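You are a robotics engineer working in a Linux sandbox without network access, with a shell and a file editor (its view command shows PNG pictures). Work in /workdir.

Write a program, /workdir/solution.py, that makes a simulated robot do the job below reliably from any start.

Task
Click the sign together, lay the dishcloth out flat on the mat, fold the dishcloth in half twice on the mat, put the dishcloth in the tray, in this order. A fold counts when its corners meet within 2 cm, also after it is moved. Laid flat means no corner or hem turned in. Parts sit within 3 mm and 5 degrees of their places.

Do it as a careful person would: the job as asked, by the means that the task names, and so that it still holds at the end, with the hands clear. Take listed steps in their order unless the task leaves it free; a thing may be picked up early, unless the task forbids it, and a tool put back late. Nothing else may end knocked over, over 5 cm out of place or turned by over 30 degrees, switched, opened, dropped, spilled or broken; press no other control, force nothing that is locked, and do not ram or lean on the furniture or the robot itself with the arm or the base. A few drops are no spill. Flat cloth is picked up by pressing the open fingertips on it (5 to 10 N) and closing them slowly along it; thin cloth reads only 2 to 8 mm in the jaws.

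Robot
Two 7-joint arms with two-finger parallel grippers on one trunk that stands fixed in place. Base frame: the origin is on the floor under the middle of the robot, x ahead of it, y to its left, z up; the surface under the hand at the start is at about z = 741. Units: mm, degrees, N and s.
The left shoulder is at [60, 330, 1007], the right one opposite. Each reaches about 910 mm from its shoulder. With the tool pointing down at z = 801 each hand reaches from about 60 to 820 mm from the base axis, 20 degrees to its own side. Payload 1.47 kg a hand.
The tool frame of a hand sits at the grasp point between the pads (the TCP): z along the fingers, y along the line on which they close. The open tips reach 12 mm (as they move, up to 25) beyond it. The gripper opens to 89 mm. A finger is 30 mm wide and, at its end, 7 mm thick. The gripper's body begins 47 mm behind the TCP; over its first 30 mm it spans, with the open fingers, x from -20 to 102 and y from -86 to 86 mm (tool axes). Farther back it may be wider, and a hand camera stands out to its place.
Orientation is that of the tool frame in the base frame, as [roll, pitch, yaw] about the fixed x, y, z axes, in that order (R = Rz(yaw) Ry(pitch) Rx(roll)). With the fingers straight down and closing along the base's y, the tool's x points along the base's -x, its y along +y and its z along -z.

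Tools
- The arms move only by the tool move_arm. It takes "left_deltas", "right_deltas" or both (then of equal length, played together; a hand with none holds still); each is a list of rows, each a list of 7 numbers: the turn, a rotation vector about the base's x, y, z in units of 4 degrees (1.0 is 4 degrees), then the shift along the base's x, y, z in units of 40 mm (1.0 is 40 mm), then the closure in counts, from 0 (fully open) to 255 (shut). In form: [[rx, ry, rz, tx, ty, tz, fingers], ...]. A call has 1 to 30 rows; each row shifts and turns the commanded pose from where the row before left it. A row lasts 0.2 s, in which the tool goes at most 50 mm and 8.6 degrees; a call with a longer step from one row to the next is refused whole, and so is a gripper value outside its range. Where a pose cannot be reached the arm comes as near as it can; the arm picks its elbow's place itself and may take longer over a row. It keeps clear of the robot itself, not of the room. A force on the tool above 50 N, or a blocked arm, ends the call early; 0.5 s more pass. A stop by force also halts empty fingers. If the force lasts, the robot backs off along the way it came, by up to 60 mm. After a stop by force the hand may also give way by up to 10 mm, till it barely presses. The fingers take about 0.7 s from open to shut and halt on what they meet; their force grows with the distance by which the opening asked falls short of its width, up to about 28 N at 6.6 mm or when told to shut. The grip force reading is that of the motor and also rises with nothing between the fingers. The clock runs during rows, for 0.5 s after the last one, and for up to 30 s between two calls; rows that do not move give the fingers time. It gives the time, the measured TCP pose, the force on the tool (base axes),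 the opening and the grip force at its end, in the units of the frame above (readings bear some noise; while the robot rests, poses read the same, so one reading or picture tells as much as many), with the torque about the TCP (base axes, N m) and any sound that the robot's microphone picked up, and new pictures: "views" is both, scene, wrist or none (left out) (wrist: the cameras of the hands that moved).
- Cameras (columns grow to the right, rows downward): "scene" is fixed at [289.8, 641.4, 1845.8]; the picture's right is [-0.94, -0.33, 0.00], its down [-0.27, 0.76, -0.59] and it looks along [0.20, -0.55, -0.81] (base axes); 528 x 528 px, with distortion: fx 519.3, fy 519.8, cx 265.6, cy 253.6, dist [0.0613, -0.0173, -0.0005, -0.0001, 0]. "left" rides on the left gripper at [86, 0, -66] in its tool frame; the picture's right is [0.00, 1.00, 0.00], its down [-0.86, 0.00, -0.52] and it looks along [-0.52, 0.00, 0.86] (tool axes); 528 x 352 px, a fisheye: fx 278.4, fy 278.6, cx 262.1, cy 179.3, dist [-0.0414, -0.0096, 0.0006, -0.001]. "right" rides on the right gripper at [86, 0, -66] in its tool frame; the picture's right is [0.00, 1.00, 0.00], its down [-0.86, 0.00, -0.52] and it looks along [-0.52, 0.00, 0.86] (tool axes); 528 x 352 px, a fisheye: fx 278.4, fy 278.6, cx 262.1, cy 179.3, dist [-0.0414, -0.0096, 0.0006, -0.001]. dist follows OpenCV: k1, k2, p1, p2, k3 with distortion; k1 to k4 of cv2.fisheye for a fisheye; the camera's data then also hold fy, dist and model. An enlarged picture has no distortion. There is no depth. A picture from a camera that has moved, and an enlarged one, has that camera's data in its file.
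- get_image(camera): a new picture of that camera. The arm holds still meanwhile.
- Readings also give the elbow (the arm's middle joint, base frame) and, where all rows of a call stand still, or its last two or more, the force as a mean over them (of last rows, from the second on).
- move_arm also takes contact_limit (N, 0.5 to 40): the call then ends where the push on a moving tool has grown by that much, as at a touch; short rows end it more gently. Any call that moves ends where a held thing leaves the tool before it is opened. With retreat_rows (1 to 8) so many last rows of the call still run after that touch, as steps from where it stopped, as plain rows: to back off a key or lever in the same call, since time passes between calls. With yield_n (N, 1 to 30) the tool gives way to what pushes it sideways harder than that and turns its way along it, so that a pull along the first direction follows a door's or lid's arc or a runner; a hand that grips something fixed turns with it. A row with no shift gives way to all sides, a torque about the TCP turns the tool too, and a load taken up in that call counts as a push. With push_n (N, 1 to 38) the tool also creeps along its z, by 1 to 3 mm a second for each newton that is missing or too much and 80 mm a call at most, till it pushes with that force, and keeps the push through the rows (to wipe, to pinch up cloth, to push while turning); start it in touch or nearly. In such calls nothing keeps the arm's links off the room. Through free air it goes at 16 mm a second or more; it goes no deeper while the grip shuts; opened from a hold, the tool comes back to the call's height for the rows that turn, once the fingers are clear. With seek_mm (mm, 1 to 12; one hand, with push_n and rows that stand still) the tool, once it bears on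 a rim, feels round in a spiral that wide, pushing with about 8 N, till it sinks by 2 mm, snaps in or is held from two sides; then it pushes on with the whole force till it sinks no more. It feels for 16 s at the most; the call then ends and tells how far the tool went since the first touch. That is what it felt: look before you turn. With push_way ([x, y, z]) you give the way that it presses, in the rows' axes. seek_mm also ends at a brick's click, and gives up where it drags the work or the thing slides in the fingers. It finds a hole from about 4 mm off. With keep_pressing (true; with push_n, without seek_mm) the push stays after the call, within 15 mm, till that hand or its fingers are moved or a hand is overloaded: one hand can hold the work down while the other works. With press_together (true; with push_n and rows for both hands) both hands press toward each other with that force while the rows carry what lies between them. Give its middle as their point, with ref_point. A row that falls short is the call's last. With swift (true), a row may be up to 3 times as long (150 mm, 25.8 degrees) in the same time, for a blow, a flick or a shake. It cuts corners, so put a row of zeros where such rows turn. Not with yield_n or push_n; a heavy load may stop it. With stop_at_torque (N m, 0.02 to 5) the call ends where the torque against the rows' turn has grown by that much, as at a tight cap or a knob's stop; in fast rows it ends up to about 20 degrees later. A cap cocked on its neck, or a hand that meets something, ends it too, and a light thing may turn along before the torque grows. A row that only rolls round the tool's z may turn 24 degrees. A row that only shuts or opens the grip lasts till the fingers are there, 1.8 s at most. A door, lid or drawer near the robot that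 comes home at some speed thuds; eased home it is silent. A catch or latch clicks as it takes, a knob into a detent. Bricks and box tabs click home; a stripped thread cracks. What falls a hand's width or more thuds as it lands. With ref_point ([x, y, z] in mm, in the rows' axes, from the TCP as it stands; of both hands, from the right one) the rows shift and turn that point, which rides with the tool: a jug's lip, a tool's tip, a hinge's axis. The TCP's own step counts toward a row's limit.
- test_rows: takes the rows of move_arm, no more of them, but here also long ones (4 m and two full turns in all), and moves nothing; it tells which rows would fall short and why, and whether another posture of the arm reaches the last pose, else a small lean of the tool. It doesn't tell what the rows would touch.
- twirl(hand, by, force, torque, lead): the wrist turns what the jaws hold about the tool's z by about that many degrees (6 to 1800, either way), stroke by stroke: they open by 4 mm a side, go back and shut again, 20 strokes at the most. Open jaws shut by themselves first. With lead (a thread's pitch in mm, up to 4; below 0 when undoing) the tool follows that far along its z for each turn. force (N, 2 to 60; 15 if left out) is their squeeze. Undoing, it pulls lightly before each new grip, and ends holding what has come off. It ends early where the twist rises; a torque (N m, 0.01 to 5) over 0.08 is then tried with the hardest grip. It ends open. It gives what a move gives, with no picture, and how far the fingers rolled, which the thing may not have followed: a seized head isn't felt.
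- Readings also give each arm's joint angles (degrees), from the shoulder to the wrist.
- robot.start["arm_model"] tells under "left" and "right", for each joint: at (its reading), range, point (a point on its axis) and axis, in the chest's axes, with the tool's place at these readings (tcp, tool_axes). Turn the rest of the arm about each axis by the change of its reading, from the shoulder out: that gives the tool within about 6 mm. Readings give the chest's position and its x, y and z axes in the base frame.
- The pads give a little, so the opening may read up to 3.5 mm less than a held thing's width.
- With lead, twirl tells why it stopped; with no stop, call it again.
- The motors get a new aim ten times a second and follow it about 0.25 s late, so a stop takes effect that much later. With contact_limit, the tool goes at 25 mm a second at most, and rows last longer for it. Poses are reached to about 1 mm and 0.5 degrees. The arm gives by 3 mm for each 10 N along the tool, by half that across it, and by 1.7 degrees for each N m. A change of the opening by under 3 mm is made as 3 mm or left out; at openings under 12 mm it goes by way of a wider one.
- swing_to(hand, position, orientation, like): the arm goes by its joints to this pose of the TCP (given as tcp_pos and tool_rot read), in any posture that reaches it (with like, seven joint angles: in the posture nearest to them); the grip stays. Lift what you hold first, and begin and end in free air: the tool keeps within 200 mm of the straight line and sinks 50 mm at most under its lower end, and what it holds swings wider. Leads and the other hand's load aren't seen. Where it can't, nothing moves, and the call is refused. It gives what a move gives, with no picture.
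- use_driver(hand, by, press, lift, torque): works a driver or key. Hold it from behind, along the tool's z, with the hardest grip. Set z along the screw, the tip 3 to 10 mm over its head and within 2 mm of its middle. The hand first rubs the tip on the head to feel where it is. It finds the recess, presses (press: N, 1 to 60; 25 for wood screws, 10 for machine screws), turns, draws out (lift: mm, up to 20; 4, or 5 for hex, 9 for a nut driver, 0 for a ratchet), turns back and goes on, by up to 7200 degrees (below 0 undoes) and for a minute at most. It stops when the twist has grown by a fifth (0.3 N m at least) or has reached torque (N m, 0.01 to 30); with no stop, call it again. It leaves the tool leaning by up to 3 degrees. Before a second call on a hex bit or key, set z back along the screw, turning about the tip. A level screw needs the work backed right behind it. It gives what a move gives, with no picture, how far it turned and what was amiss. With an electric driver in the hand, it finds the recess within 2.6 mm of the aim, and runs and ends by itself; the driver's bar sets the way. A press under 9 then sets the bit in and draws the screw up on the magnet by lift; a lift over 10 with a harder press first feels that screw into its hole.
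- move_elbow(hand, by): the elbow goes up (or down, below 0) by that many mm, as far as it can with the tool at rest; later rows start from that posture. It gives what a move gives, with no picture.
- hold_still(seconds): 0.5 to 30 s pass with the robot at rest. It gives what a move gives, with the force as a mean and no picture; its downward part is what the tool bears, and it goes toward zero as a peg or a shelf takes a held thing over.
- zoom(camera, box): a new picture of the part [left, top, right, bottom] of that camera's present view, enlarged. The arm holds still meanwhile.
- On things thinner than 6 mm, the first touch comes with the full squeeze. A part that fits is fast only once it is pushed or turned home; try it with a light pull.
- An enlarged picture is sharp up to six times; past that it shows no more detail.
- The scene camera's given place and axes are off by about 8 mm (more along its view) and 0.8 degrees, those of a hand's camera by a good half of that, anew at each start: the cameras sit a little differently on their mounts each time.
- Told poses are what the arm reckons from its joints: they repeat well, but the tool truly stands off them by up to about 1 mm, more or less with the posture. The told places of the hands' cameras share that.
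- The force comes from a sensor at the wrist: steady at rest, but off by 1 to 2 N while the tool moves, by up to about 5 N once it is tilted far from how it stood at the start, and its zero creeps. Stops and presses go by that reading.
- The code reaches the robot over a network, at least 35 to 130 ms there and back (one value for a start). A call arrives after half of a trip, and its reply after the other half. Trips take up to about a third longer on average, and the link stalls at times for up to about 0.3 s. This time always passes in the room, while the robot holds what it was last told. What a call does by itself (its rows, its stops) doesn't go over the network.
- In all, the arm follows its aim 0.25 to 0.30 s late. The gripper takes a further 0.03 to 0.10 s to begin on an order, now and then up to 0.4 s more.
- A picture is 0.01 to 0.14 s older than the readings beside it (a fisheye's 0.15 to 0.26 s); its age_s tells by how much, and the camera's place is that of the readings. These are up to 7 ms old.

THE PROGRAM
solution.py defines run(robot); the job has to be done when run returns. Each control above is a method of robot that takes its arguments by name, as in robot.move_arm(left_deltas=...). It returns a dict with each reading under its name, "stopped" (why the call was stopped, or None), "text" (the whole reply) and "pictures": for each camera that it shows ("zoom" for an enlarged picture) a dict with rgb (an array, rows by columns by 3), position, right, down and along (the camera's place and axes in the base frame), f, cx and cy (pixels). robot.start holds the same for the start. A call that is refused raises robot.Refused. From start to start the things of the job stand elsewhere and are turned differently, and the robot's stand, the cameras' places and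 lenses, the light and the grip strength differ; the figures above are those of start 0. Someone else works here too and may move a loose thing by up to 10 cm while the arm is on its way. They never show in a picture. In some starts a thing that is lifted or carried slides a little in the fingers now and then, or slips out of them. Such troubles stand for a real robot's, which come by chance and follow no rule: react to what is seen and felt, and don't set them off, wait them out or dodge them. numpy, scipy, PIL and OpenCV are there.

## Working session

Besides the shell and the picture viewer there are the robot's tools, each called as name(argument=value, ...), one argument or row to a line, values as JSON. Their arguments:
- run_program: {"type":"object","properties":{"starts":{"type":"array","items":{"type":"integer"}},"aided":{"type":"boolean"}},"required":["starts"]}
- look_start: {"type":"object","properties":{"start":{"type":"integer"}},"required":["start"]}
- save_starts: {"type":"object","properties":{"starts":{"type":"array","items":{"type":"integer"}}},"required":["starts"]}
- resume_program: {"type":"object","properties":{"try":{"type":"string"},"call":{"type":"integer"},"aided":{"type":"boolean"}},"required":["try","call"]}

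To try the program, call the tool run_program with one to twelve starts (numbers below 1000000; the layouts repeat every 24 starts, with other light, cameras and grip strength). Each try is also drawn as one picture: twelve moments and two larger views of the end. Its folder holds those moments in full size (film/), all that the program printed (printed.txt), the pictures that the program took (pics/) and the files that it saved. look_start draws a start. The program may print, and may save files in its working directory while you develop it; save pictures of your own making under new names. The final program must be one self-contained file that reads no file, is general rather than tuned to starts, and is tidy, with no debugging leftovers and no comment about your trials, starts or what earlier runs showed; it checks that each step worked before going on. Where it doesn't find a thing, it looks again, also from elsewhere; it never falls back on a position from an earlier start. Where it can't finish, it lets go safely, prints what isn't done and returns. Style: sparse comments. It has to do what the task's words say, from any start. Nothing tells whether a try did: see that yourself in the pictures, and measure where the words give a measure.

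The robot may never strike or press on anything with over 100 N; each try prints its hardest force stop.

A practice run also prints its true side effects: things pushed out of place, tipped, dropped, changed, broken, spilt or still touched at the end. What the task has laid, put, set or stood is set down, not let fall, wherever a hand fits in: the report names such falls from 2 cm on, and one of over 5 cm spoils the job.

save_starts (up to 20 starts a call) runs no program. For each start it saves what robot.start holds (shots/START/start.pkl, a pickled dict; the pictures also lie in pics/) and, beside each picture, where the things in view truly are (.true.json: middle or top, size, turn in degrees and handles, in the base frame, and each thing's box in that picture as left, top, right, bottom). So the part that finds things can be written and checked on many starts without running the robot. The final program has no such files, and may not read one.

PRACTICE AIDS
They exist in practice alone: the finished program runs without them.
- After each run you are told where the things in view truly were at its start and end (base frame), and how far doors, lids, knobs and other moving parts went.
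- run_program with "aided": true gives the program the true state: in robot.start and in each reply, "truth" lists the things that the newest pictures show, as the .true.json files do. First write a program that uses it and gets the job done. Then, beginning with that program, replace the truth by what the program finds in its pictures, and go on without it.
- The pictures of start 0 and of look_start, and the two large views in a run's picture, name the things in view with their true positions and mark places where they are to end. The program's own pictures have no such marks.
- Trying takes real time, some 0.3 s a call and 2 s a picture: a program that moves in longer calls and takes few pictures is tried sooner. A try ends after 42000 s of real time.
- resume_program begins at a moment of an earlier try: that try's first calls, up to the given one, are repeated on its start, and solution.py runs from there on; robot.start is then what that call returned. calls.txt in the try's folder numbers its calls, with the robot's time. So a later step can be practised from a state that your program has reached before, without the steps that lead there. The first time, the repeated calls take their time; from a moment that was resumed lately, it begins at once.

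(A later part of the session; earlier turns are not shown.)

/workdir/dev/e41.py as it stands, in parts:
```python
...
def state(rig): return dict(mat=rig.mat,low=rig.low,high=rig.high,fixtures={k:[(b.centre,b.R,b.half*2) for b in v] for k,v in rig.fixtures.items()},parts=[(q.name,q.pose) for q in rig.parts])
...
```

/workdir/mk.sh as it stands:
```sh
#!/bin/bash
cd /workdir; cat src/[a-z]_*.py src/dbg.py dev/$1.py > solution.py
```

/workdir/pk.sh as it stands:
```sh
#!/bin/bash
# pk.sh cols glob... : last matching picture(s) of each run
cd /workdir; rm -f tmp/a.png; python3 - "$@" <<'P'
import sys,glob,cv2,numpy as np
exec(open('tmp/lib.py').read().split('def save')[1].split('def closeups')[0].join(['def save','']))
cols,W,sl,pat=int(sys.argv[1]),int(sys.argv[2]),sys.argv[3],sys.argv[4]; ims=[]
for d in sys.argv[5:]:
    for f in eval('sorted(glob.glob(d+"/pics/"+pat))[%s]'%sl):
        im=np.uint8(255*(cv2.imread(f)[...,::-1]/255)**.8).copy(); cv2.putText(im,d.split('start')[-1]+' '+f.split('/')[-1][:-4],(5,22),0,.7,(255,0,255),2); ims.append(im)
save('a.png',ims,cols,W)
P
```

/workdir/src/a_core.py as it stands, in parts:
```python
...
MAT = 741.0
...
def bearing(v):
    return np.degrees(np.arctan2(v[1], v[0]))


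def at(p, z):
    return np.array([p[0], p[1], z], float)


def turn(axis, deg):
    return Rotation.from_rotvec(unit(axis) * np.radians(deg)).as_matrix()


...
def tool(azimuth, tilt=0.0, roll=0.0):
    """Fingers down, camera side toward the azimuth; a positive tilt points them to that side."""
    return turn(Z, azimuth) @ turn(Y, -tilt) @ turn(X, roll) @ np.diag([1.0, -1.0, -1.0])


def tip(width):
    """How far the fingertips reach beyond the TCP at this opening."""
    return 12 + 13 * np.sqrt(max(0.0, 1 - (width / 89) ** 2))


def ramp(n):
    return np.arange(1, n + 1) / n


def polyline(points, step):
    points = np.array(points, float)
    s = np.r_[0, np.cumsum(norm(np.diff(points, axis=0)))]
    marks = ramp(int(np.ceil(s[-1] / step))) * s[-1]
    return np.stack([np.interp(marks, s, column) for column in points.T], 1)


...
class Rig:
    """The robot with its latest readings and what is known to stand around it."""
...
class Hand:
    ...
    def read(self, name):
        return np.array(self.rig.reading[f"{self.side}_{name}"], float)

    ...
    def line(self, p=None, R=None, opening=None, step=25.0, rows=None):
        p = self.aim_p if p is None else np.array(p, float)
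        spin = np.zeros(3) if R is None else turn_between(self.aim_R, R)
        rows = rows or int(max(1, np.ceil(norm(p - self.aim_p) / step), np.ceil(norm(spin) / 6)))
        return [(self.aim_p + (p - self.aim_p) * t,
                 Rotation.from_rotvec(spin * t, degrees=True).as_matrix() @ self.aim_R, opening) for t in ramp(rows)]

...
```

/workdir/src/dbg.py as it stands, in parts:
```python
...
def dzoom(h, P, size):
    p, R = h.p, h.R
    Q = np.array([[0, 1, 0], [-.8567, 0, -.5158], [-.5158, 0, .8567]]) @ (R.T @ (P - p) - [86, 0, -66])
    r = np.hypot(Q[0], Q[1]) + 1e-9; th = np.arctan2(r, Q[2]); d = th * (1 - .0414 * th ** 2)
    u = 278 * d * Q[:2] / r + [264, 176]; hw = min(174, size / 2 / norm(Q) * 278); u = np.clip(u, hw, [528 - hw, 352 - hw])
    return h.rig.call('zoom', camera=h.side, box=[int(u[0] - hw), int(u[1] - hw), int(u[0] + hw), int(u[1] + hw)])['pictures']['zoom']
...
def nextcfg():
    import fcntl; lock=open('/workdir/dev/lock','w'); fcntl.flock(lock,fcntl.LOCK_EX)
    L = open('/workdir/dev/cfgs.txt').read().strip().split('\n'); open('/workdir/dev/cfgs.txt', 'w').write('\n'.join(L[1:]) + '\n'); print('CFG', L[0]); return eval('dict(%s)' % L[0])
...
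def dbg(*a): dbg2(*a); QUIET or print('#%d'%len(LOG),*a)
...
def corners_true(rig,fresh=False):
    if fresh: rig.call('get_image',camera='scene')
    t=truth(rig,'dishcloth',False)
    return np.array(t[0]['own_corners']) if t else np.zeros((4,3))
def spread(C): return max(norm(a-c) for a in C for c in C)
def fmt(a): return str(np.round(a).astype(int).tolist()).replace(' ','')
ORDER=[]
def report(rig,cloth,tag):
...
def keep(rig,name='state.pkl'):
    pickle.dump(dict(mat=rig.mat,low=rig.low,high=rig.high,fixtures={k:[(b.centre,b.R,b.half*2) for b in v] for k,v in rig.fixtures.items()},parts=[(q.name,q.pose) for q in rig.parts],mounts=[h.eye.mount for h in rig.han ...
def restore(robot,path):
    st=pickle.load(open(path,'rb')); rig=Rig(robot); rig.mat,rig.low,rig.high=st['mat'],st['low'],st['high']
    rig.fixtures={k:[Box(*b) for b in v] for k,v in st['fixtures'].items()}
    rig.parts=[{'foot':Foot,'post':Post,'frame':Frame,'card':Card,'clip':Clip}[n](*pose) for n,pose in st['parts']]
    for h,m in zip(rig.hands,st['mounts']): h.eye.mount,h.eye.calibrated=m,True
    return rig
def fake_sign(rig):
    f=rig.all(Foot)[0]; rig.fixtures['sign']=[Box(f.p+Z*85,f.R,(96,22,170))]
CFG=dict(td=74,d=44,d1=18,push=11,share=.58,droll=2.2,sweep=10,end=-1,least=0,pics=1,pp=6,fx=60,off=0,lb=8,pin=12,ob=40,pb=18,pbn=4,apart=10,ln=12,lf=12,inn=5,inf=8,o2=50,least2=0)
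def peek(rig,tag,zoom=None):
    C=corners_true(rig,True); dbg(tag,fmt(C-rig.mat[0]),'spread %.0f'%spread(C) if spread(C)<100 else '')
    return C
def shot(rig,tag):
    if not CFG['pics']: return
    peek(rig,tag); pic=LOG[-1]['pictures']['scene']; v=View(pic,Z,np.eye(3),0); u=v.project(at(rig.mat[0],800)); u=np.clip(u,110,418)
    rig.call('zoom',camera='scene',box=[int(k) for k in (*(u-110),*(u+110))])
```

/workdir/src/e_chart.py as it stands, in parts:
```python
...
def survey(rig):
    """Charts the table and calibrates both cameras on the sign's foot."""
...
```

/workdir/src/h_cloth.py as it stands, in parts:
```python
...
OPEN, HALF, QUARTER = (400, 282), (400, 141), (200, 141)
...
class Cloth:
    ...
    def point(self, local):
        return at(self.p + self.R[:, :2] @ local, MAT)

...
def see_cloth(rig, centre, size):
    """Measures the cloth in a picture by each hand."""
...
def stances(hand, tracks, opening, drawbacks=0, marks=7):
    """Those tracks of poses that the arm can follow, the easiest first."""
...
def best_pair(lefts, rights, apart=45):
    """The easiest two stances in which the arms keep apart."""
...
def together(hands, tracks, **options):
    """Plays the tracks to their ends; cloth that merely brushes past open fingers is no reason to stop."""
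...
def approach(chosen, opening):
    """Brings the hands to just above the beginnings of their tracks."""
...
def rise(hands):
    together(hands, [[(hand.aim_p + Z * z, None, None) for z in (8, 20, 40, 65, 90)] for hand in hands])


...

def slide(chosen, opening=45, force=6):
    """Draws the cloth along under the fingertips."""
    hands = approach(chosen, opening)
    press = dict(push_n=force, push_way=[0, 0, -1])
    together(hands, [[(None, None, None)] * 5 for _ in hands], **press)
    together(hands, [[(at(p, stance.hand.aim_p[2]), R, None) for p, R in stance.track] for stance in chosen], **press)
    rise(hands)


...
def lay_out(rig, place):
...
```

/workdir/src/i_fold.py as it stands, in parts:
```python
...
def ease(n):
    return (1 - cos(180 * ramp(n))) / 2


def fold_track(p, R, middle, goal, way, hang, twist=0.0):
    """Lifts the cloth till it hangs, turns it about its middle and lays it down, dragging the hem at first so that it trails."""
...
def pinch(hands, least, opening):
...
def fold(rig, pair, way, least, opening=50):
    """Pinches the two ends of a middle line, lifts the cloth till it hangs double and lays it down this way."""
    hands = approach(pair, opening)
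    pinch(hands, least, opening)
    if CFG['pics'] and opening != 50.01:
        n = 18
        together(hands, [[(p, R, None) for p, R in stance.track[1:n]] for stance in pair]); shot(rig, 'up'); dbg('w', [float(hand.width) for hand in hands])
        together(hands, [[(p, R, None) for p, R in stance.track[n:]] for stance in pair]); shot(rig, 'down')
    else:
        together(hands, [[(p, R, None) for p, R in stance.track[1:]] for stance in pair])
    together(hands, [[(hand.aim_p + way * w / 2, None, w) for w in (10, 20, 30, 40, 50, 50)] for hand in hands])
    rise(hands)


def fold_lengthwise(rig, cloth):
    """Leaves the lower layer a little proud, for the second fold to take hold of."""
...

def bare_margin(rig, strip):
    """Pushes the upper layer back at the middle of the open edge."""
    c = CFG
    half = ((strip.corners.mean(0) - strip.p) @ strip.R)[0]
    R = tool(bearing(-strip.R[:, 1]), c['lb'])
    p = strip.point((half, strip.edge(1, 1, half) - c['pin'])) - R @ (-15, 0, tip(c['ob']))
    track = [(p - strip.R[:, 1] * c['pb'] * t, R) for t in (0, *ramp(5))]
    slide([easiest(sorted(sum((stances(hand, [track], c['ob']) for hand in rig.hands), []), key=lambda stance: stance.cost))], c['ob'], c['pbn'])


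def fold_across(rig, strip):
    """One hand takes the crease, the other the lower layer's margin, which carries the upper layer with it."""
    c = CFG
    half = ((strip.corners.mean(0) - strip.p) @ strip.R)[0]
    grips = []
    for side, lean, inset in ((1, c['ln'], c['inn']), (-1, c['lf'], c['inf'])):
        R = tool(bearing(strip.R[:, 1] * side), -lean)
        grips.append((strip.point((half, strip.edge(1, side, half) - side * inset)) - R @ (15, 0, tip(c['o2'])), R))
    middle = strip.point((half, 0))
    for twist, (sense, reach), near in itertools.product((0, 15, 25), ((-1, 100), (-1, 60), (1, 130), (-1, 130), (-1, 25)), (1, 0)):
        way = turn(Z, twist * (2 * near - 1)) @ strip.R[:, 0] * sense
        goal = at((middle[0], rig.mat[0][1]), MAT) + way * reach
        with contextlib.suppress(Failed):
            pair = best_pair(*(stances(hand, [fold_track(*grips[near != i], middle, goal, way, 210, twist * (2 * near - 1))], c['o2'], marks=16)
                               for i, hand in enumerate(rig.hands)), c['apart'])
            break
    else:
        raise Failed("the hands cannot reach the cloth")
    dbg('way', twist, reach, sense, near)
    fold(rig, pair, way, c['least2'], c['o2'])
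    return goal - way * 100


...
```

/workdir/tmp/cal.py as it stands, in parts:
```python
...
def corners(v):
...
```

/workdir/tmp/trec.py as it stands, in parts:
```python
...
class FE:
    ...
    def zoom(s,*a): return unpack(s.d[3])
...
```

View /workdir/tmp/a.png

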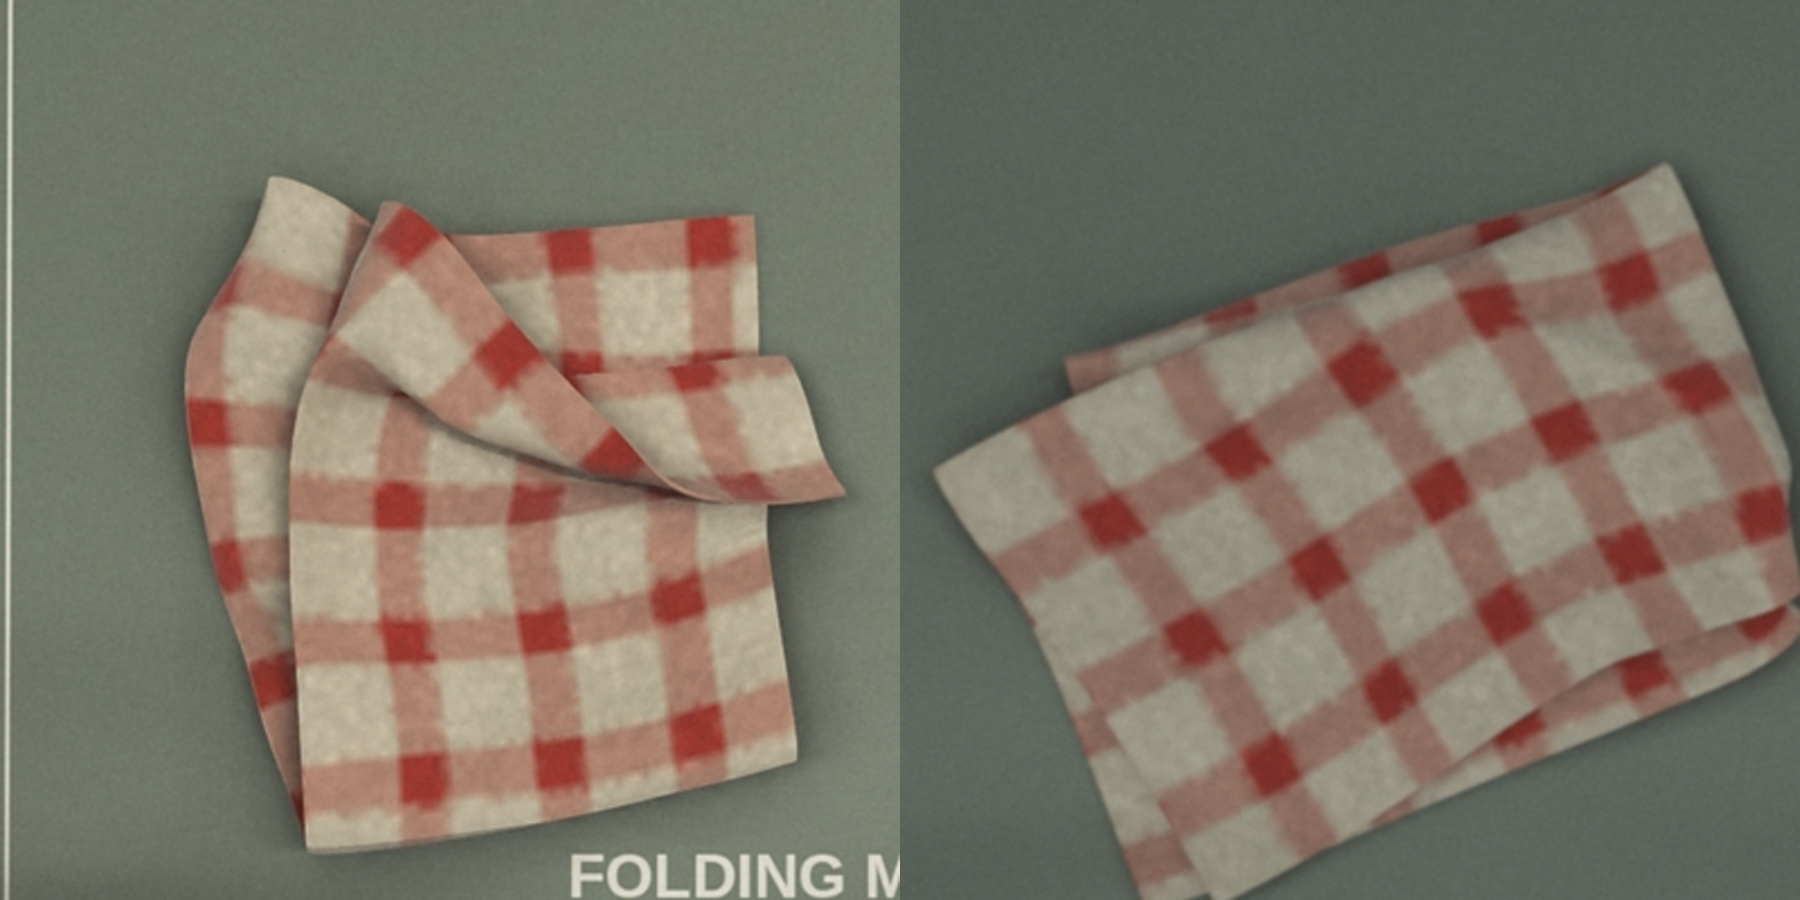

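```bash
cd /workdir; python3 - <<'E'
s=open('src/i_fold.py').read()
a=s.index('def bare_margin'); b=s.index('def fold_across')
s=s[:a]+s[b:]
s=s.replace("""shot(rig, 'up'); dbg('w', [float(hand.width) for hand in hands])""","""peek(rig, 'up'); dbg('w', [float(hand.width) for hand in hands])
        for hand in hands: dzoom(hand, hand.p + hand.R[:, 2] * 40, 110)""").replace("; shot(rig, 'down')","")
s=s.replace("""    fold(rig, pair, way, c['least2'], c['o2'])
""","""    fold(rig, pair, way, c['least2'], c['o2'])
    together(rig.hands, [hand.line(hand.aim_p + Y * hand.sign * 110 + Z * 60, rows=6) for hand in rig.hands])
""")
s=s.replace("    half = ((strip.corners.mean(0) - strip.p) @ strip.R)[0]\n","    half = ((strip.corners.mean(0) - strip.p) @ strip.R)[0] + c['hy']\n")
s=s.replace("    dbg('way', twist, reach, sense, near)","    dbg('way', twist, reach, sense, near, 'grips', [fmt(p + R @ (15, 0, tip(c['o2'])) - rig.mat[0]) for p, R in grips])")
open('src/i_fold.py','w').write(s)
s=open('src/h_cloth.py').read()
s=s.replace('''def slide(chosen, opening=45, force=6):''','''def slide(chosen):''').replace('''    hands = approach(chosen, opening)
    press = dict(push_n=force,''','''    hands = approach(chosen, 45)
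    press = dict(push_n=6,''')
open('src/h_cloth.py','w').write(s)
s=open('src/dbg.py').read()
s=s.replace("lb=8,pin=12,ob=40,pb=18,pbn=4,","hy=0,").replace("inn=5","inn=3")
open('src/dbg.py','w').write(s)
E
cat > dev/e57.py <<'E'
def run(robot):
    global QUIET,CAP; QUIET=True; c=CFG; c.update(nextcfg())
    if c.get('run'): rig=restore(robot,'/workdir/runs/%s/state.pkl'%c['run'])
    else: rig=Rig(robot); survey(rig); fake_sign(rig); keep(rig)
    try:
        if c.get('stage',0)<1:
            cloth=lay_out(rig,rig.mat[0]+Y*(0 if c.get('run') else 350)); dbg('flat'); ORDER[:]=[]
            fold_lengthwise(rig,cloth); dbg('folded')
        QUIET=False
        strip=see_cloth(rig,rig.mat[0]+X*(c['fx']-60),HALF); report(rig,strip,'strip')
        if c['pics']: rig.right.eye.zoom(strip.point((0,40)),200)
        q=see_cloth(rig,fold_across(rig,strip),QUARTER); report(rig,q,'quarter'); rig.right.eye.zoom(q.p,300)
    except (Failed,Hopeless) as why: print('FAILED',why)
E
./mk.sh e57; cat > dev/cfgs.txt <<'E'
v=0
v=0
ln=6,lf=8
ln=20,lf=16
o2=70
o2=70,pp=9
o2=36
pp=9
E
```

```text
(no output)
```

run_program(
  starts=[73,75,77,78,79,82,83,76],
  aided=true,
)

```text
start 73: the program ran to its end; ended at 332 s after 181 calls; force stops 0; side effects: none; picture: runs/107_start73/film.png
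truly, at the start (base frame, mm): card frame middle [697.0, -111.0, 769.0], turned 155.0 degrees; offer card middle [720.0, 269.0, 778.0], turned -76.0 degrees; header clip middle [720.0, 394.0, 755.0], turned -136.0 degrees; sign post middle [685.0, 221.0, 750.0], turned -93.0 degrees; sign post middle [765.0, 160.0, 749.0], turned -97.0 degrees; dishcloth middle [477.0, 346.0, 741.0], its own corners [[274.0, 496.0, 736.0], [271.0, 214.0, 738.0], [672.0, 204.0, 741.0], [676.0, 479.0, 741.0]], 100% lying open; mat top [490.0, 0.0, 741.0], turned -90.0 degrees; show tray top [533.0, -393.0, 744.0], turned -91.0 degrees; card block middle [718.0, 269.0, 750.0], turned -76.0 degrees; tray middle [533.0, -393.0, 771.0], turned -91.0 degrees; sign foot middle [715.0, 100.0, 752.0], turned -90.0 degrees
truly, at the end (base frame, mm): card frame middle [697.0, -111.0, 769.0], turned 155.0 degrees; offer card middle [720.0, 269.0, 778.0], turned -76.0 degrees; header clip middle [720.0, 394.0, 755.0], turned -136.0 degrees; sign post middle [652.0, 222.0, 750.0], turned 89.0 degrees; sign post middle [765.0, 160.0, 749.0], turned -97.0 degrees; dishcloth middle [495.0, -50.0, 745.0], its own corners [[399.0, 21.0, 744.0], [401.0, 24.0, 745.0], [416.0, 32.0, 746.0], [410.0, 22.0, 747.0]], 28% lying open; mat top [490.0, 0.0, 741.0], turned -90.0 degrees; show tray top [533.0, -393.0, 744.0], turned -91.0 degrees
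CFG v=0
#151 strip m0.96 a1.01 yaw 88 top-bottom [-2,-7,1] [5,6,0]
#152 way 15 130 -1 1 grips ['[-63,9,0]', '[68,6,0]']
#159 pinch [4.0, 6.5]
#161 up [[-67,6,20],[-69,7,22],[-47,11,21],[-55,10,35]] spread 22
#161 w [4.0, 4.7]
#180 quarter m0.99 a1.08 yaw 105 L2,3,4-L1 [[-2,3,-1],[4,-17,1],[-4,-8,2]] SPREAD 20

start 75: the program ran to its end; ended at 372 s after 201 calls; force stops 0; side effects: none; picture: runs/107_start75/film.png
truly, at the start (base frame, mm): card frame middle [620.0, -316.0, 769.0], turned -156.0 degrees; offer card middle [679.0, 106.0, 778.0], turned -88.0 degrees; header clip middle [637.0, 122.0, 755.0], turned -90.0 degrees; sign post middle [657.0, -143.0, 749.0], turned 165.0 degrees; sign post middle [663.0, -226.0, 749.0], turned -94.0 degrees; dishcloth middle [408.0, 213.0, 740.0], its own corners [[218.0, 345.0, 702.0], [217.0, 64.0, 725.0], [614.0, 87.0, 741.0], [593.0, 368.0, 741.0]], 100% lying open; mat top [440.0, -150.0, 741.0], turned -90.0 degrees; show tray top [544.0, -545.0, 744.0], turned -101.0 degrees; card block middle [677.0, 106.0, 750.0], turned -88.0 degrees; sign foot middle [665.0, -50.0, 752.0], turned -90.0 degrees; leaflet middle [838.0, -18.0, 873.0], turned -98.0 degrees
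truly, at the end (base frame, mm): card frame middle [620.0, -316.0, 769.0], turned -156.0 degrees; offer card middle [679.0, 106.0, 778.0], turned -88.0 degrees; header clip middle [637.0, 122.0, 755.0], turned -90.0 degrees; sign post middle [657.0, -143.0, 749.0], turned 165.0 degrees; sign post middle [663.0, -226.0, 749.0], turned -94.0 degrees; dishcloth middle [423.0, -95.0, 746.0], its own corners [[319.0, -37.0, 745.0], [332.0, -18.0, 743.0], [347.0, -9.0, 745.0], [341.0, -20.0, 747.0]], 29% lying open; mat top [440.0, -150.0, 741.0], turned -90.0 degrees; show tray top [544.0, -545.0, 744.0], turned -101.0 degrees
CFG v=0
#166 strip m0.94 a1.00 yaw 90 top-bottom [-2,-6,1] [-5,-4,1]
#167 way 15 25 -1 1 grips ['[-64,20,0]', '[66,20,0]']
#179 pinch [3.6, 4.3]
#181 up [[-73,20,22],[-73,21,23],[-49,24,21],[-56,25,32]] spread 24
#181 w [3.6, 4.3]
#200 quarter m0.99 a1.13 yaw 105 L2,3,4-L1 [[-15,17,2],[-4,-8,4],[5,-17,2]] SPREAD 40

start 77: the program ran to its end; ended at 297 s after 165 calls; force stops 0; side effects: none; picture: runs/107_start77/film.png
truly, at the start (base frame, mm): card frame middle [683.0, -55.0, 768.0], turned -178.0 degrees; offer card middle [697.0, 162.0, 778.0], turned -103.0 degrees; header clip middle [634.0, 251.0, 755.0], turned 95.0 degrees; sign post middle [738.0, -223.0, 749.0], turned 125.0 degrees; sign post middle [677.0, -166.0, 749.0], turned -86.0 degrees; dishcloth middle [400.0, 307.0, 739.0], its own corners [[221.0, 406.0, 675.0], [227.0, 132.0, 738.0], [622.0, 213.0, 741.0], [561.0, 488.0, 741.0]], 100% lying open; mat top [440.0, -50.0, 741.0], turned -90.0 degrees; show tray top [524.0, -487.0, 744.0], turned -81.0 degrees; sign foot middle [665.0, 50.0, 752.0], turned -90.0 degrees; card block middle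 [696.0, 162.0, 750.0], turned -103.0 degrees; tray middle [524.0, -487.0, 771.0], turned -81.0 degrees
truly, at the end (base frame, mm): card frame middle [683.0, -55.0, 768.0], turned -178.0 degrees; offer card middle [697.0, 162.0, 778.0], turned -103.0 degrees; header clip middle [634.0, 251.0, 755.0], turned 95.0 degrees; sign post middle [738.0, -223.0, 749.0], turned 125.0 degrees; sign post middle [677.0, -166.0, 749.0], turned -86.0 degrees; dishcloth middle [446.0, -43.0, 743.0], its own corners [[377.0, -246.0, 744.0], [381.0, -242.0, 742.0], [387.0, 151.0, 742.0], [382.0, 146.0, 743.0]], 51% lying open; mat top [440.0, -50.0, 741.0], turned -90.0 degrees; show tray top [524.0, -487.0, 744.0], turned -81.0 degrees; sign foot middle [665.0, 50.0, 752.0], turned -90.0 degrees; card block middle [696.0, 162.0, 750.0], turned -103.0 degrees; leaflet middle [855.0, 56.0, 873.0], turned -92.0 degrees; tray middle [524.0, -487.0, 771.0], turned -81.0 degrees
CFG o2=36
#155 strip m0.96 a1.01 yaw 89 top-bottom [-3,-7,1] [-5,-5,2]
#156 way 0 130 -1 0 grips ['[-62,2,0]', '[69,0,0]']
#164 pinch [0.0, 0.0]
FAILED stopped in row 4 (right hand): the held thing left the tool; the commanded pose is now the measured one

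start 78: the program ran to its end; ended at 350 s after 189 calls; force stops 0; side effects: none; picture: runs/107_start78/film.png
truly, at the start (base frame, mm): card frame middle [730.0, -184.0, 768.0], turned 11.0 degrees; offer card middle [705.0, 273.0, 778.0], turned -88.0 degrees; header clip middle [632.0, 271.0, 755.0], turned 58.0 degrees; sign post middle [732.0, 163.0, 749.0], turned -108.0 degrees; sign post middle [698.0, 32.0, 749.0], turned -12.0 degrees; dishcloth middle [421.0, 375.0, 740.0], its own corners [[241.0, 553.0, 741.0], [213.0, 275.0, 709.0], [593.0, 205.0, 742.0], [638.0, 483.0, 741.0]], 100% lying open; mat top [440.0, 50.0, 741.0], turned -90.0 degrees; show tray top [475.0, -394.0, 744.0], turned -90.0 degrees; tray middle [475.0, -394.0, 771.0], turned -90.0 degrees; sign foot middle [665.0, 150.0, 752.0], turned -90.0 degrees; card block middle [703.0, 273.0, 750.0], turned -88.0 degrees
truly, at the end (base frame, mm): card frame middle [730.0, -184.0, 768.0], turned 11.0 degrees; offer card middle [705.0, 273.0, 778.0], turned -88.0 degrees; header clip middle [632.0, 271.0, 755.0], turned 58.0 degrees; sign post middle [732.0, 163.0, 749.0], turned -108.0 degrees; sign post middle [698.0, 32.0, 749.0], turned -12.0 degrees; dishcloth middle [445.0, 107.0, 747.0], its own corners [[374.0, 2.0, 743.0], [377.0, 3.0, 742.0], [392.0, 10.0, 742.0], [392.0, 25.0, 742.0]], 27% lying open; mat top [440.0, 50.0, 741.0], turned -90.0 degrees; show tray top [475.0, -394.0, 744.0], turned -90.0 degrees
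CFG pp=9
#159 strip m0.97 a1.01 yaw 90 top-bottom [-3,-7,1] [-4,-5,2]
#160 way 0 130 1 1 grips ['[-64,2,0]', '[67,2,0]']
#166 pinch [6.9, 4.8]
#168 up [[-59,-2,19],[-58,1,19],[-47,6,19],[-44,6,29]] spread 20
#168 w [2.0, 4.8]
#188 quarter m0.97 a1.03 yaw 92 L2,3,4-L1 [[1,3,1],[-22,-16,0],[-7,-15,0]] SPREAD 29

start 79: the program ran to its end; ended at 377 s after 202 calls; force stops 0; side effects: none; picture: runs/107_start79/film.png
truly, at the start (base frame, mm): card frame middle [712.0, -244.0, 768.0], turned 175.0 degrees; offer card middle [581.0, 219.0, 778.0], turned -60.0 degrees; header clip middle [592.0, 334.0, 755.0], turned -137.0 degrees; sign post middle [651.0, -147.0, 749.0], turned -98.0 degrees; sign post middle [597.0, -94.0, 749.0], turned 95.0 degrees; dishcloth middle [361.0, 337.0, 739.0], its own corners [[212.0, 542.0, 741.0], [173.0, 276.0, 679.0], [502.0, 141.0, 742.0], [592.0, 407.0, 741.0]], 100% lying open; mat top [390.0, -50.0, 741.0], turned -90.0 degrees; show tray top [499.0, -434.0, 744.0], turned -95.0 degrees; card block middle [579.0, 218.0, 750.0], turned -60.0 degrees; sign foot middle [615.0, 50.0, 752.0], turned -90.0 degrees; leaflet middle [812.0, 90.0, 873.0], turned -90.0 degrees
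truly, at the end (base frame, mm): card frame middle [712.0, -244.0, 768.0], turned 175.0 degrees; offer card middle [581.0, 219.0, 778.0], turned -60.0 degrees; header clip middle [586.0, 335.0, 755.0], turned -144.0 degrees; sign post middle [651.0, -147.0, 749.0], turned -98.0 degrees; sign post middle [597.0, -94.0, 749.0], turned 95.0 degrees; dishcloth middle [403.0, -96.0, 745.0], its own corners [[299.0, -32.0, 743.0], [310.0, -22.0, 744.0], [329.0, -11.0, 746.0], [319.0, -22.0, 746.0]], 29% lying open; mat top [390.0, -50.0, 741.0], turned -90.0 degrees; show tray top [499.0, -434.0, 744.0], turned -95.0 degrees
CFG ln=6,lf=8
#167 strip m0.95 a0.99 yaw 90 top-bottom [-2,-7,1] [-5,-1,1]
#168 way 15 130 -1 1 grips ['[-63,9,0]', '[67,9,0]']
#180 pinch [3.9, 6.9]
#182 up [[-74,7,21],[-69,10,21],[-42,14,19],[-58,17,30]] spread 33
#182 w [3.6, 6.9]
#201 quarter m0.99 a1.12 yaw 105 L2,3,4-L1 [[-7,13,-1],[-2,-9,2],[6,-21,2]] SPREAD 37

start 82: the program ran to its end; ended at 343 s after 191 calls; force stops 0; side effects: none; picture: runs/107_start82/film.png
truly, at the start (base frame, mm): card frame middle [700.0, -240.0, 768.0], turned -79.0 degrees; offer card middle [743.0, 162.0, 778.0], turned -100.0 degrees; header clip middle [721.0, 269.0, 755.0], turned -3.0 degrees; sign post middle [676.0, -98.0, 750.0], turned -20.0 degrees; sign post middle [767.0, -70.0, 749.0], turned 109.0 degrees; dishcloth middle [461.0, 312.0, 740.0], its own corners [[267.0, 431.0, 698.0], [274.0, 153.0, 736.0], [673.0, 198.0, 741.0], [637.0, 477.0, 741.0]], 100% lying open; mat top [490.0, -50.0, 741.0], turned -90.0 degrees; show tray top [592.0, -472.0, 744.0], turned -91.0 degrees; sign foot middle [715.0, 50.0, 752.0], turned -90.0 degrees
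truly, at the end (base frame, mm): card frame middle [700.0, -240.0, 768.0], turned -79.0 degrees; offer card middle [743.0, 162.0, 778.0], turned -100.0 degrees; header clip middle [721.0, 269.0, 755.0], turned -3.0 degrees; sign post middle [676.0, -98.0, 750.0], turned -20.0 degrees; sign post middle [767.0, -70.0, 749.0], turned 109.0 degrees; dishcloth middle [485.0, -30.0, 745.0], its own corners [[385.0, 38.0, 743.0], [395.0, 48.0, 744.0], [409.0, 55.0, 746.0], [398.0, 39.0, 746.0]], 28% lying open; mat top [490.0, -50.0, 741.0], turned -90.0 degrees; show tray top [592.0, -472.0, 744.0], turned -91.0 degrees
CFG ln=20,lf=16
#156 strip m0.97 a1.01 yaw 90 top-bottom [-2,-7,1] [-6,-4,1]
#157 way 15 60 -1 1 grips ['[-63,6,0]', '[68,6,0]']
#170 pinch [3.6, 8.1]
#172 up [[-73,6,22],[-69,9,21],[-45,13,20],[-61,12,33]] spread 29
#172 w [3.6, 6.0]
#190 quarter m1.00 a1.11 yaw 105 L2,3,4-L1 [[-7,12,-1],[-9,-1,2],[3,-15,2]] SPREAD 30

start 83: the program ran to its end; ended at 354 s after 199 calls; force stops 0; side effects: none; picture: runs/107_start83/film.png
truly, at the start (base frame, mm): card frame middle [715.0, -44.0, 768.0], turned 104.0 degrees; offer card middle [625.0, 317.0, 778.0], turned -119.0 degrees; header clip middle [758.0, 407.0, 755.0], turned -20.0 degrees; sign post middle [694.0, -169.0, 749.0], turned -71.0 degrees; sign post middle [615.0, 53.0, 750.0], turned -17.0 degrees; dishcloth middle [400.0, 460.0, 739.0], its own corners [[233.0, 651.0, 740.0], [225.0, 379.0, 673.0], [556.0, 276.0, 742.0], [623.0, 549.0, 741.0]], 99% lying open; mat top [440.0, 50.0, 741.0], turned -90.0 degrees; show tray top [565.0, -367.0, 744.0], turned -94.0 degrees; card block middle [623.0, 318.0, 750.0], turned -119.0 degrees; tray middle [565.0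, -367.0, 771.0], turned -94.0 degrees; sign foot middle [665.0, 150.0, 752.0], turned -90.0 degrees
truly, at the end (base frame, mm): card frame middle [715.0, -44.0, 768.0], turned 104.0 degrees; offer card middle [625.0, 317.0, 778.0], turned -119.0 degrees; header clip middle [758.0, 407.0, 755.0], turned -20.0 degrees; sign post middle [694.0, -169.0, 749.0], turned -71.0 degrees; sign post middle [615.0, 53.0, 750.0], turned -17.0 degrees; dishcloth middle [452.0, 113.0, 746.0], its own corners [[392.0, 2.0, 742.0], [399.0, 1.0, 742.0], [420.0, 11.0, 742.0], [386.0, 31.0, 742.0]], 28% lying open; mat top [440.0, 50.0, 741.0], turned -90.0 degrees; show tray top [565.0, -367.0, 744.0], turned -94.0 degrees
CFG o2=70
#169 strip m0.95 a1.00 yaw 90 top-bottom [-1,-8,1] [-5,-1,2]
#170 way 0 130 1 1 grips ['[-62,-2,0]', '[67,-2,0]']
#176 pinch [3.1, 11.2]
#178 up [[-38,-18,19],[-33,-17,17],[-15,5,22],[-50,5,36]] spread 38
#178 w [3.1, 10.8]
#198 quarter m0.98 a1.06 yaw 98 L2,3,4-L1 [[-2,7,0],[-31,9,0],[-7,-22,0]] SPREAD 39

start 76: the program ran to its end; ended at 430 s after 241 calls; force stops 0; side effects: none; picture: runs/107_start76/film.png
truly, at the start (base frame, mm): card frame middle [619.0, -209.0, 769.0], turned 18.0 degrees; offer card middle [644.0, 78.0, 778.0], turned -92.0 degrees; header clip middle [706.0, 148.0, 755.0], turned 96.0 degrees; sign post middle [659.0, -328.0, 749.0], turned 115.0 degrees; sign post middle [742.0, -320.0, 749.0], turned -153.0 degrees; dishcloth middle [402.0, 270.0, 739.0], its own corners [[249.0, 472.0, 741.0], [223.0, 204.0, 671.0], [547.0, 77.0, 742.0], [631.0, 345.0, 741.0]], 100% lying open; mat top [440.0, -150.0, 741.0], turned -90.0 degrees; show tray top [490.0, -585.0, 744.0], turned -92.0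 degrees
truly, at the end (base frame, mm): card frame middle [621.0, -209.0, 769.0], turned 18.0 degrees; offer card middle [644.0, 78.0, 778.0], turned -92.0 degrees; header clip middle [706.0, 148.0, 755.0], turned 96.0 degrees; sign post middle [659.0, -328.0, 749.0], turned 115.0 degrees; sign post middle [742.0, -320.0, 749.0], turned -153.0 degrees; dishcloth middle [444.0, -100.0, 746.0], its own corners [[353.0, -19.0, 744.0], [386.0, 9.0, 743.0], [411.0, 11.0, 744.0], [356.0, -32.0, 744.0]], 29% lying open; mat top [440.0, -150.0, 741.0], turned -90.0 degrees; show tray top [490.0, -585.0, 744.0], turned -92.0 degrees
CFG o2=70,pp=9
Looking again: the tray is not in sight.
#206 strip m0.96 a1.01 yaw 90 top-bottom [-4,-6,1] [-9,-2,1]
#207 way 15 25 -1 1 grips ['[-63,7,0]', '[67,7,0]']
#219 pinch [8.2, 11.9]
#221 up [[-44,0,15],[-20,0,1],[7,16,12],[-51,15,37]] spread 63
#221 w [3.6, 11.9]
#240 quarter m0.98 a1.16 yaw 90 L2,3,4-L1 [[-28,33,1],[-41,30,1],[2,-25,1]] SPREAD 70
```

```bash
cd /workdir; rm -f tmp/a.png; ./pk.sh 4 1600 "-4:" "*_zoom.png" runs/107_start73 runs/107_start75 runs/107_start78 runs/107_start82 runs/107_start79
```

```text
(no output)
```

View /workdir/tmp/a.png

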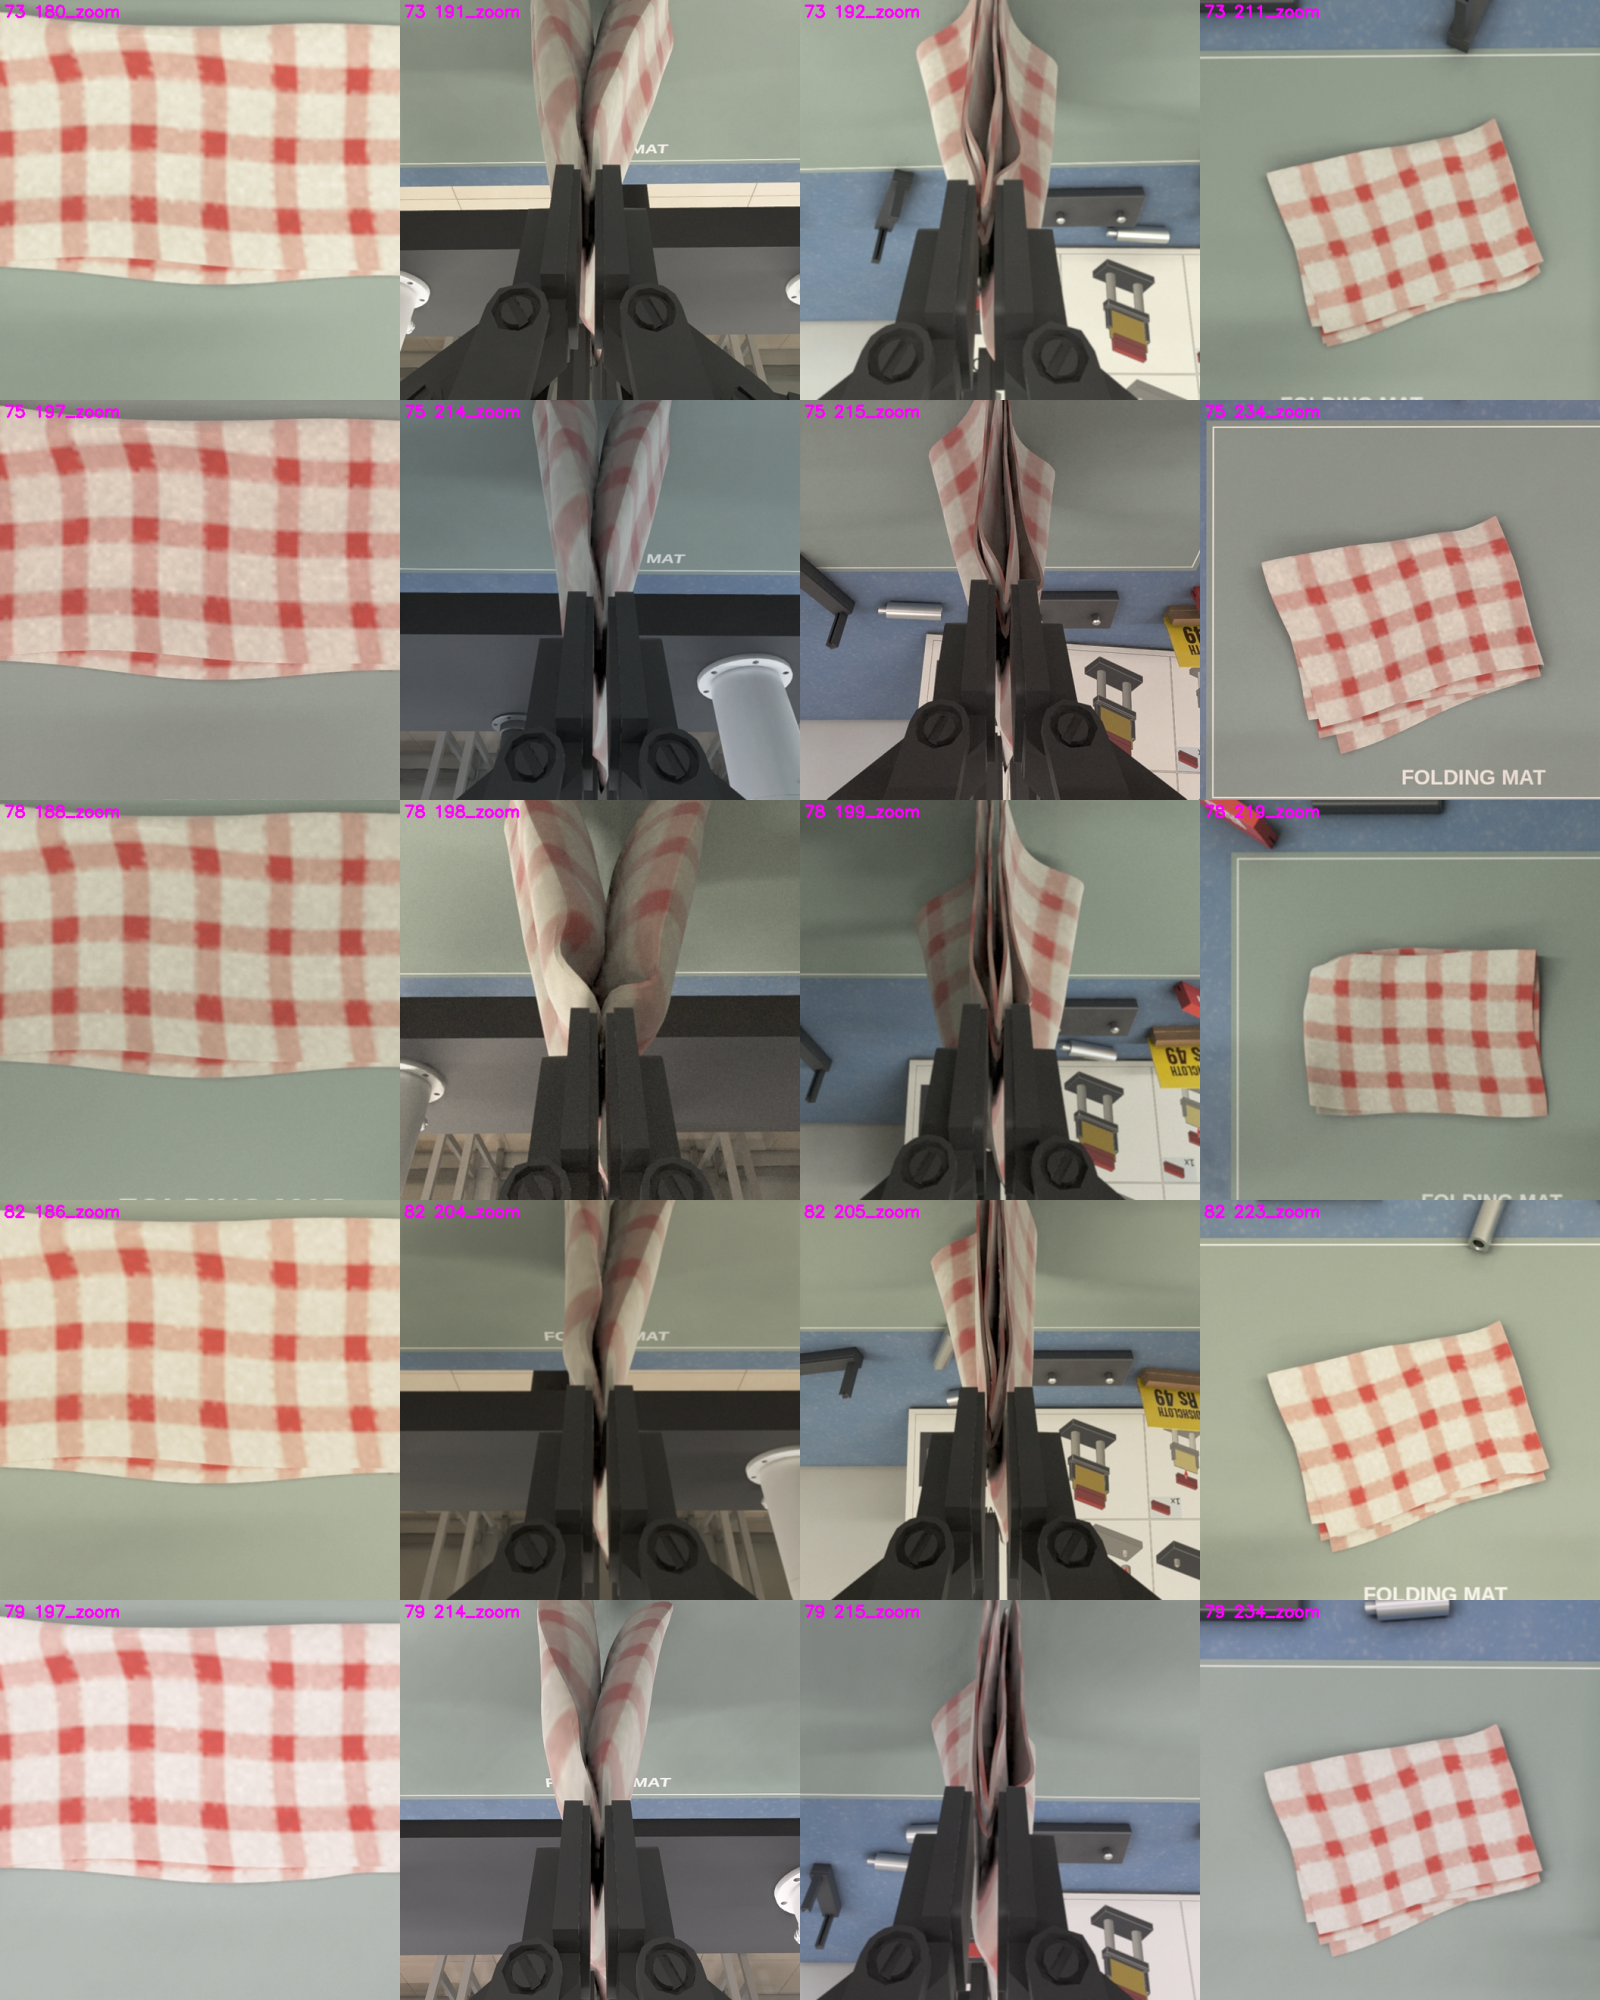

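```bash
cd /workdir
sed -n 150,160p runs/107_start82/calls.txt | cut -c1-150
cat > dev/e58.py <<'E'
def uv(rig,tag,way,hang=False):
    C=corners_true(rig,True); u=np.cross(Z,way); D=(C-C[1])@np.array([u,-Z if hang else -way]).T
    print(tag,fmt(D[[0,2,3]]),'S%.0f'%spread(C),'w',[float(h.width) for h in rig.hands] if hang else '')
def run(robot):
    global QUIET; QUIET=True; c=CFG; c.update(st='107_start82',near=-66,far=76,y=6,sk=0,tw=15,pull=0,lays=[{}],pics=0); c.update(nextcfg())
    rig=restore(robot,'/workdir/runs/%s/state.pkl'%c['st']); M=rig.mat[0]; mid=M+(5,c['y']+c['hy'],0); G=[]
    for side,lean,x,y in ((-1,c['lf'],c['far']-c['inf'],-c['sk']),(1,c['ln'],c['near']+c['inn'],0)):
        R=tool(bearing(-X*side),-lean); G.append((at((M[0]+x,mid[1]+y),MAT)-R@(15,0,tip(c['o2'])),R))
    way=turn(Z,c['tw'])@-Y; goal=mid+way*66; hang=210
    pair=best_pair(*(stances(h,[fold_track(*g,mid,goal,way,hang,c['tw'])],50,marks=16) for h,g in zip(rig.hands,G)),0)
    hands=approach(pair,c['o2']); pinch(hands,0,c['o2'])
    def go(moves,pull=0,lean=0,roll=0):
        T=[]
        for (p,R),s in zip(G,(1,-1)):
            t=[]
            for centre,a,k in moves:
                tipp=centre+turn(Z,a)@(p+R[:,2]*25-mid+X*s*pull*k/2); R2=turn(Z,a)@turn(X,roll*k)@turn(Y,s*lean*k)@R
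                t.append((tipp-R2[:,2]*25,R2,None))
            T.append(t)
        together(hands,T)
    go([(mid+Z*hang*t,0,0) for t in ramp(17)]+[(mid+Z*hang,0,0)]*4); uv(rig,'up',-Y,True)
    if c['pics']:
        for h in hands: dzoom(h,h.p+h.R[:,2]*60,160)
        shot(rig,'up')
    now,a0=mid+Z*hang,0
    for i,L in enumerate(c['lays']):
        L={**dict(path=[(-310,210),(-290,200),(-150,160),(0,4)],step=16,pull=0,lean=0,roll=0),**L}; P=np.array([(*k,0)[:3] for k in L['path']],float); u=np.cross(Z,way)
        top=goal+way*P[0,0]+Z*P[0,1]+u*P[0,2]; kw={k:L[k] for k in ('pull','lean','roll')}
        go([(now+(top-now)*t,a0+(c['tw']-a0)*t,t) for t in ease(14)]+[(top,c['tw'],1)]*4,**kw); a0=c['tw']
        if L['pull'] or L['lean']: uv(rig,'  hang',way,True)
        go([(goal+way*d+Z*z+u*s,a0,1) for d,z,s in polyline(P,L['step'])]+[(goal+way*P[-1,0]+Z*P[-1,1]+u*P[-1,2],a0,1)]*2,**kw); uv(rig,'lay%d'%i,way)
        if i<len(c['lays'])-1:
            now=goal-way*170+Z*hang; go([(goal-way*170*t*t+Z*(4+(hang-4)*t),a0,1-t) for t in ramp(16)],**kw)
    together(hands,[[(h.aim_p+way*w/2,None,w) for w in (10,20,30,40,50,50)] for h in hands]); rise(hands); uv(rig,'free',way)
E
./mk.sh e58; cat > dev/cfgs.txt <<'E'
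pics=1,lays=[{},{},dict(pull=8),dict(lean=-8),dict(path=[(-230,210),(-210,200),(0,4)]),dict(path=[(-310,210),(-290,200),(-200,110),(-100,30),(0,4)]),{}]
sk=6
sk=12
E
```

```text
150 262.0 s get_image
151 264.8 s swing_to
152 266.1 s move_arm
153 268.4 s swing_to
154 269.8 s hold_still
155 269.9 s get_image
156 270.8 s get_image
157 270.9 s zoom
158 275.8 s swing_to
159 277.0 s move_arm
160 278.1 s swing_to
```

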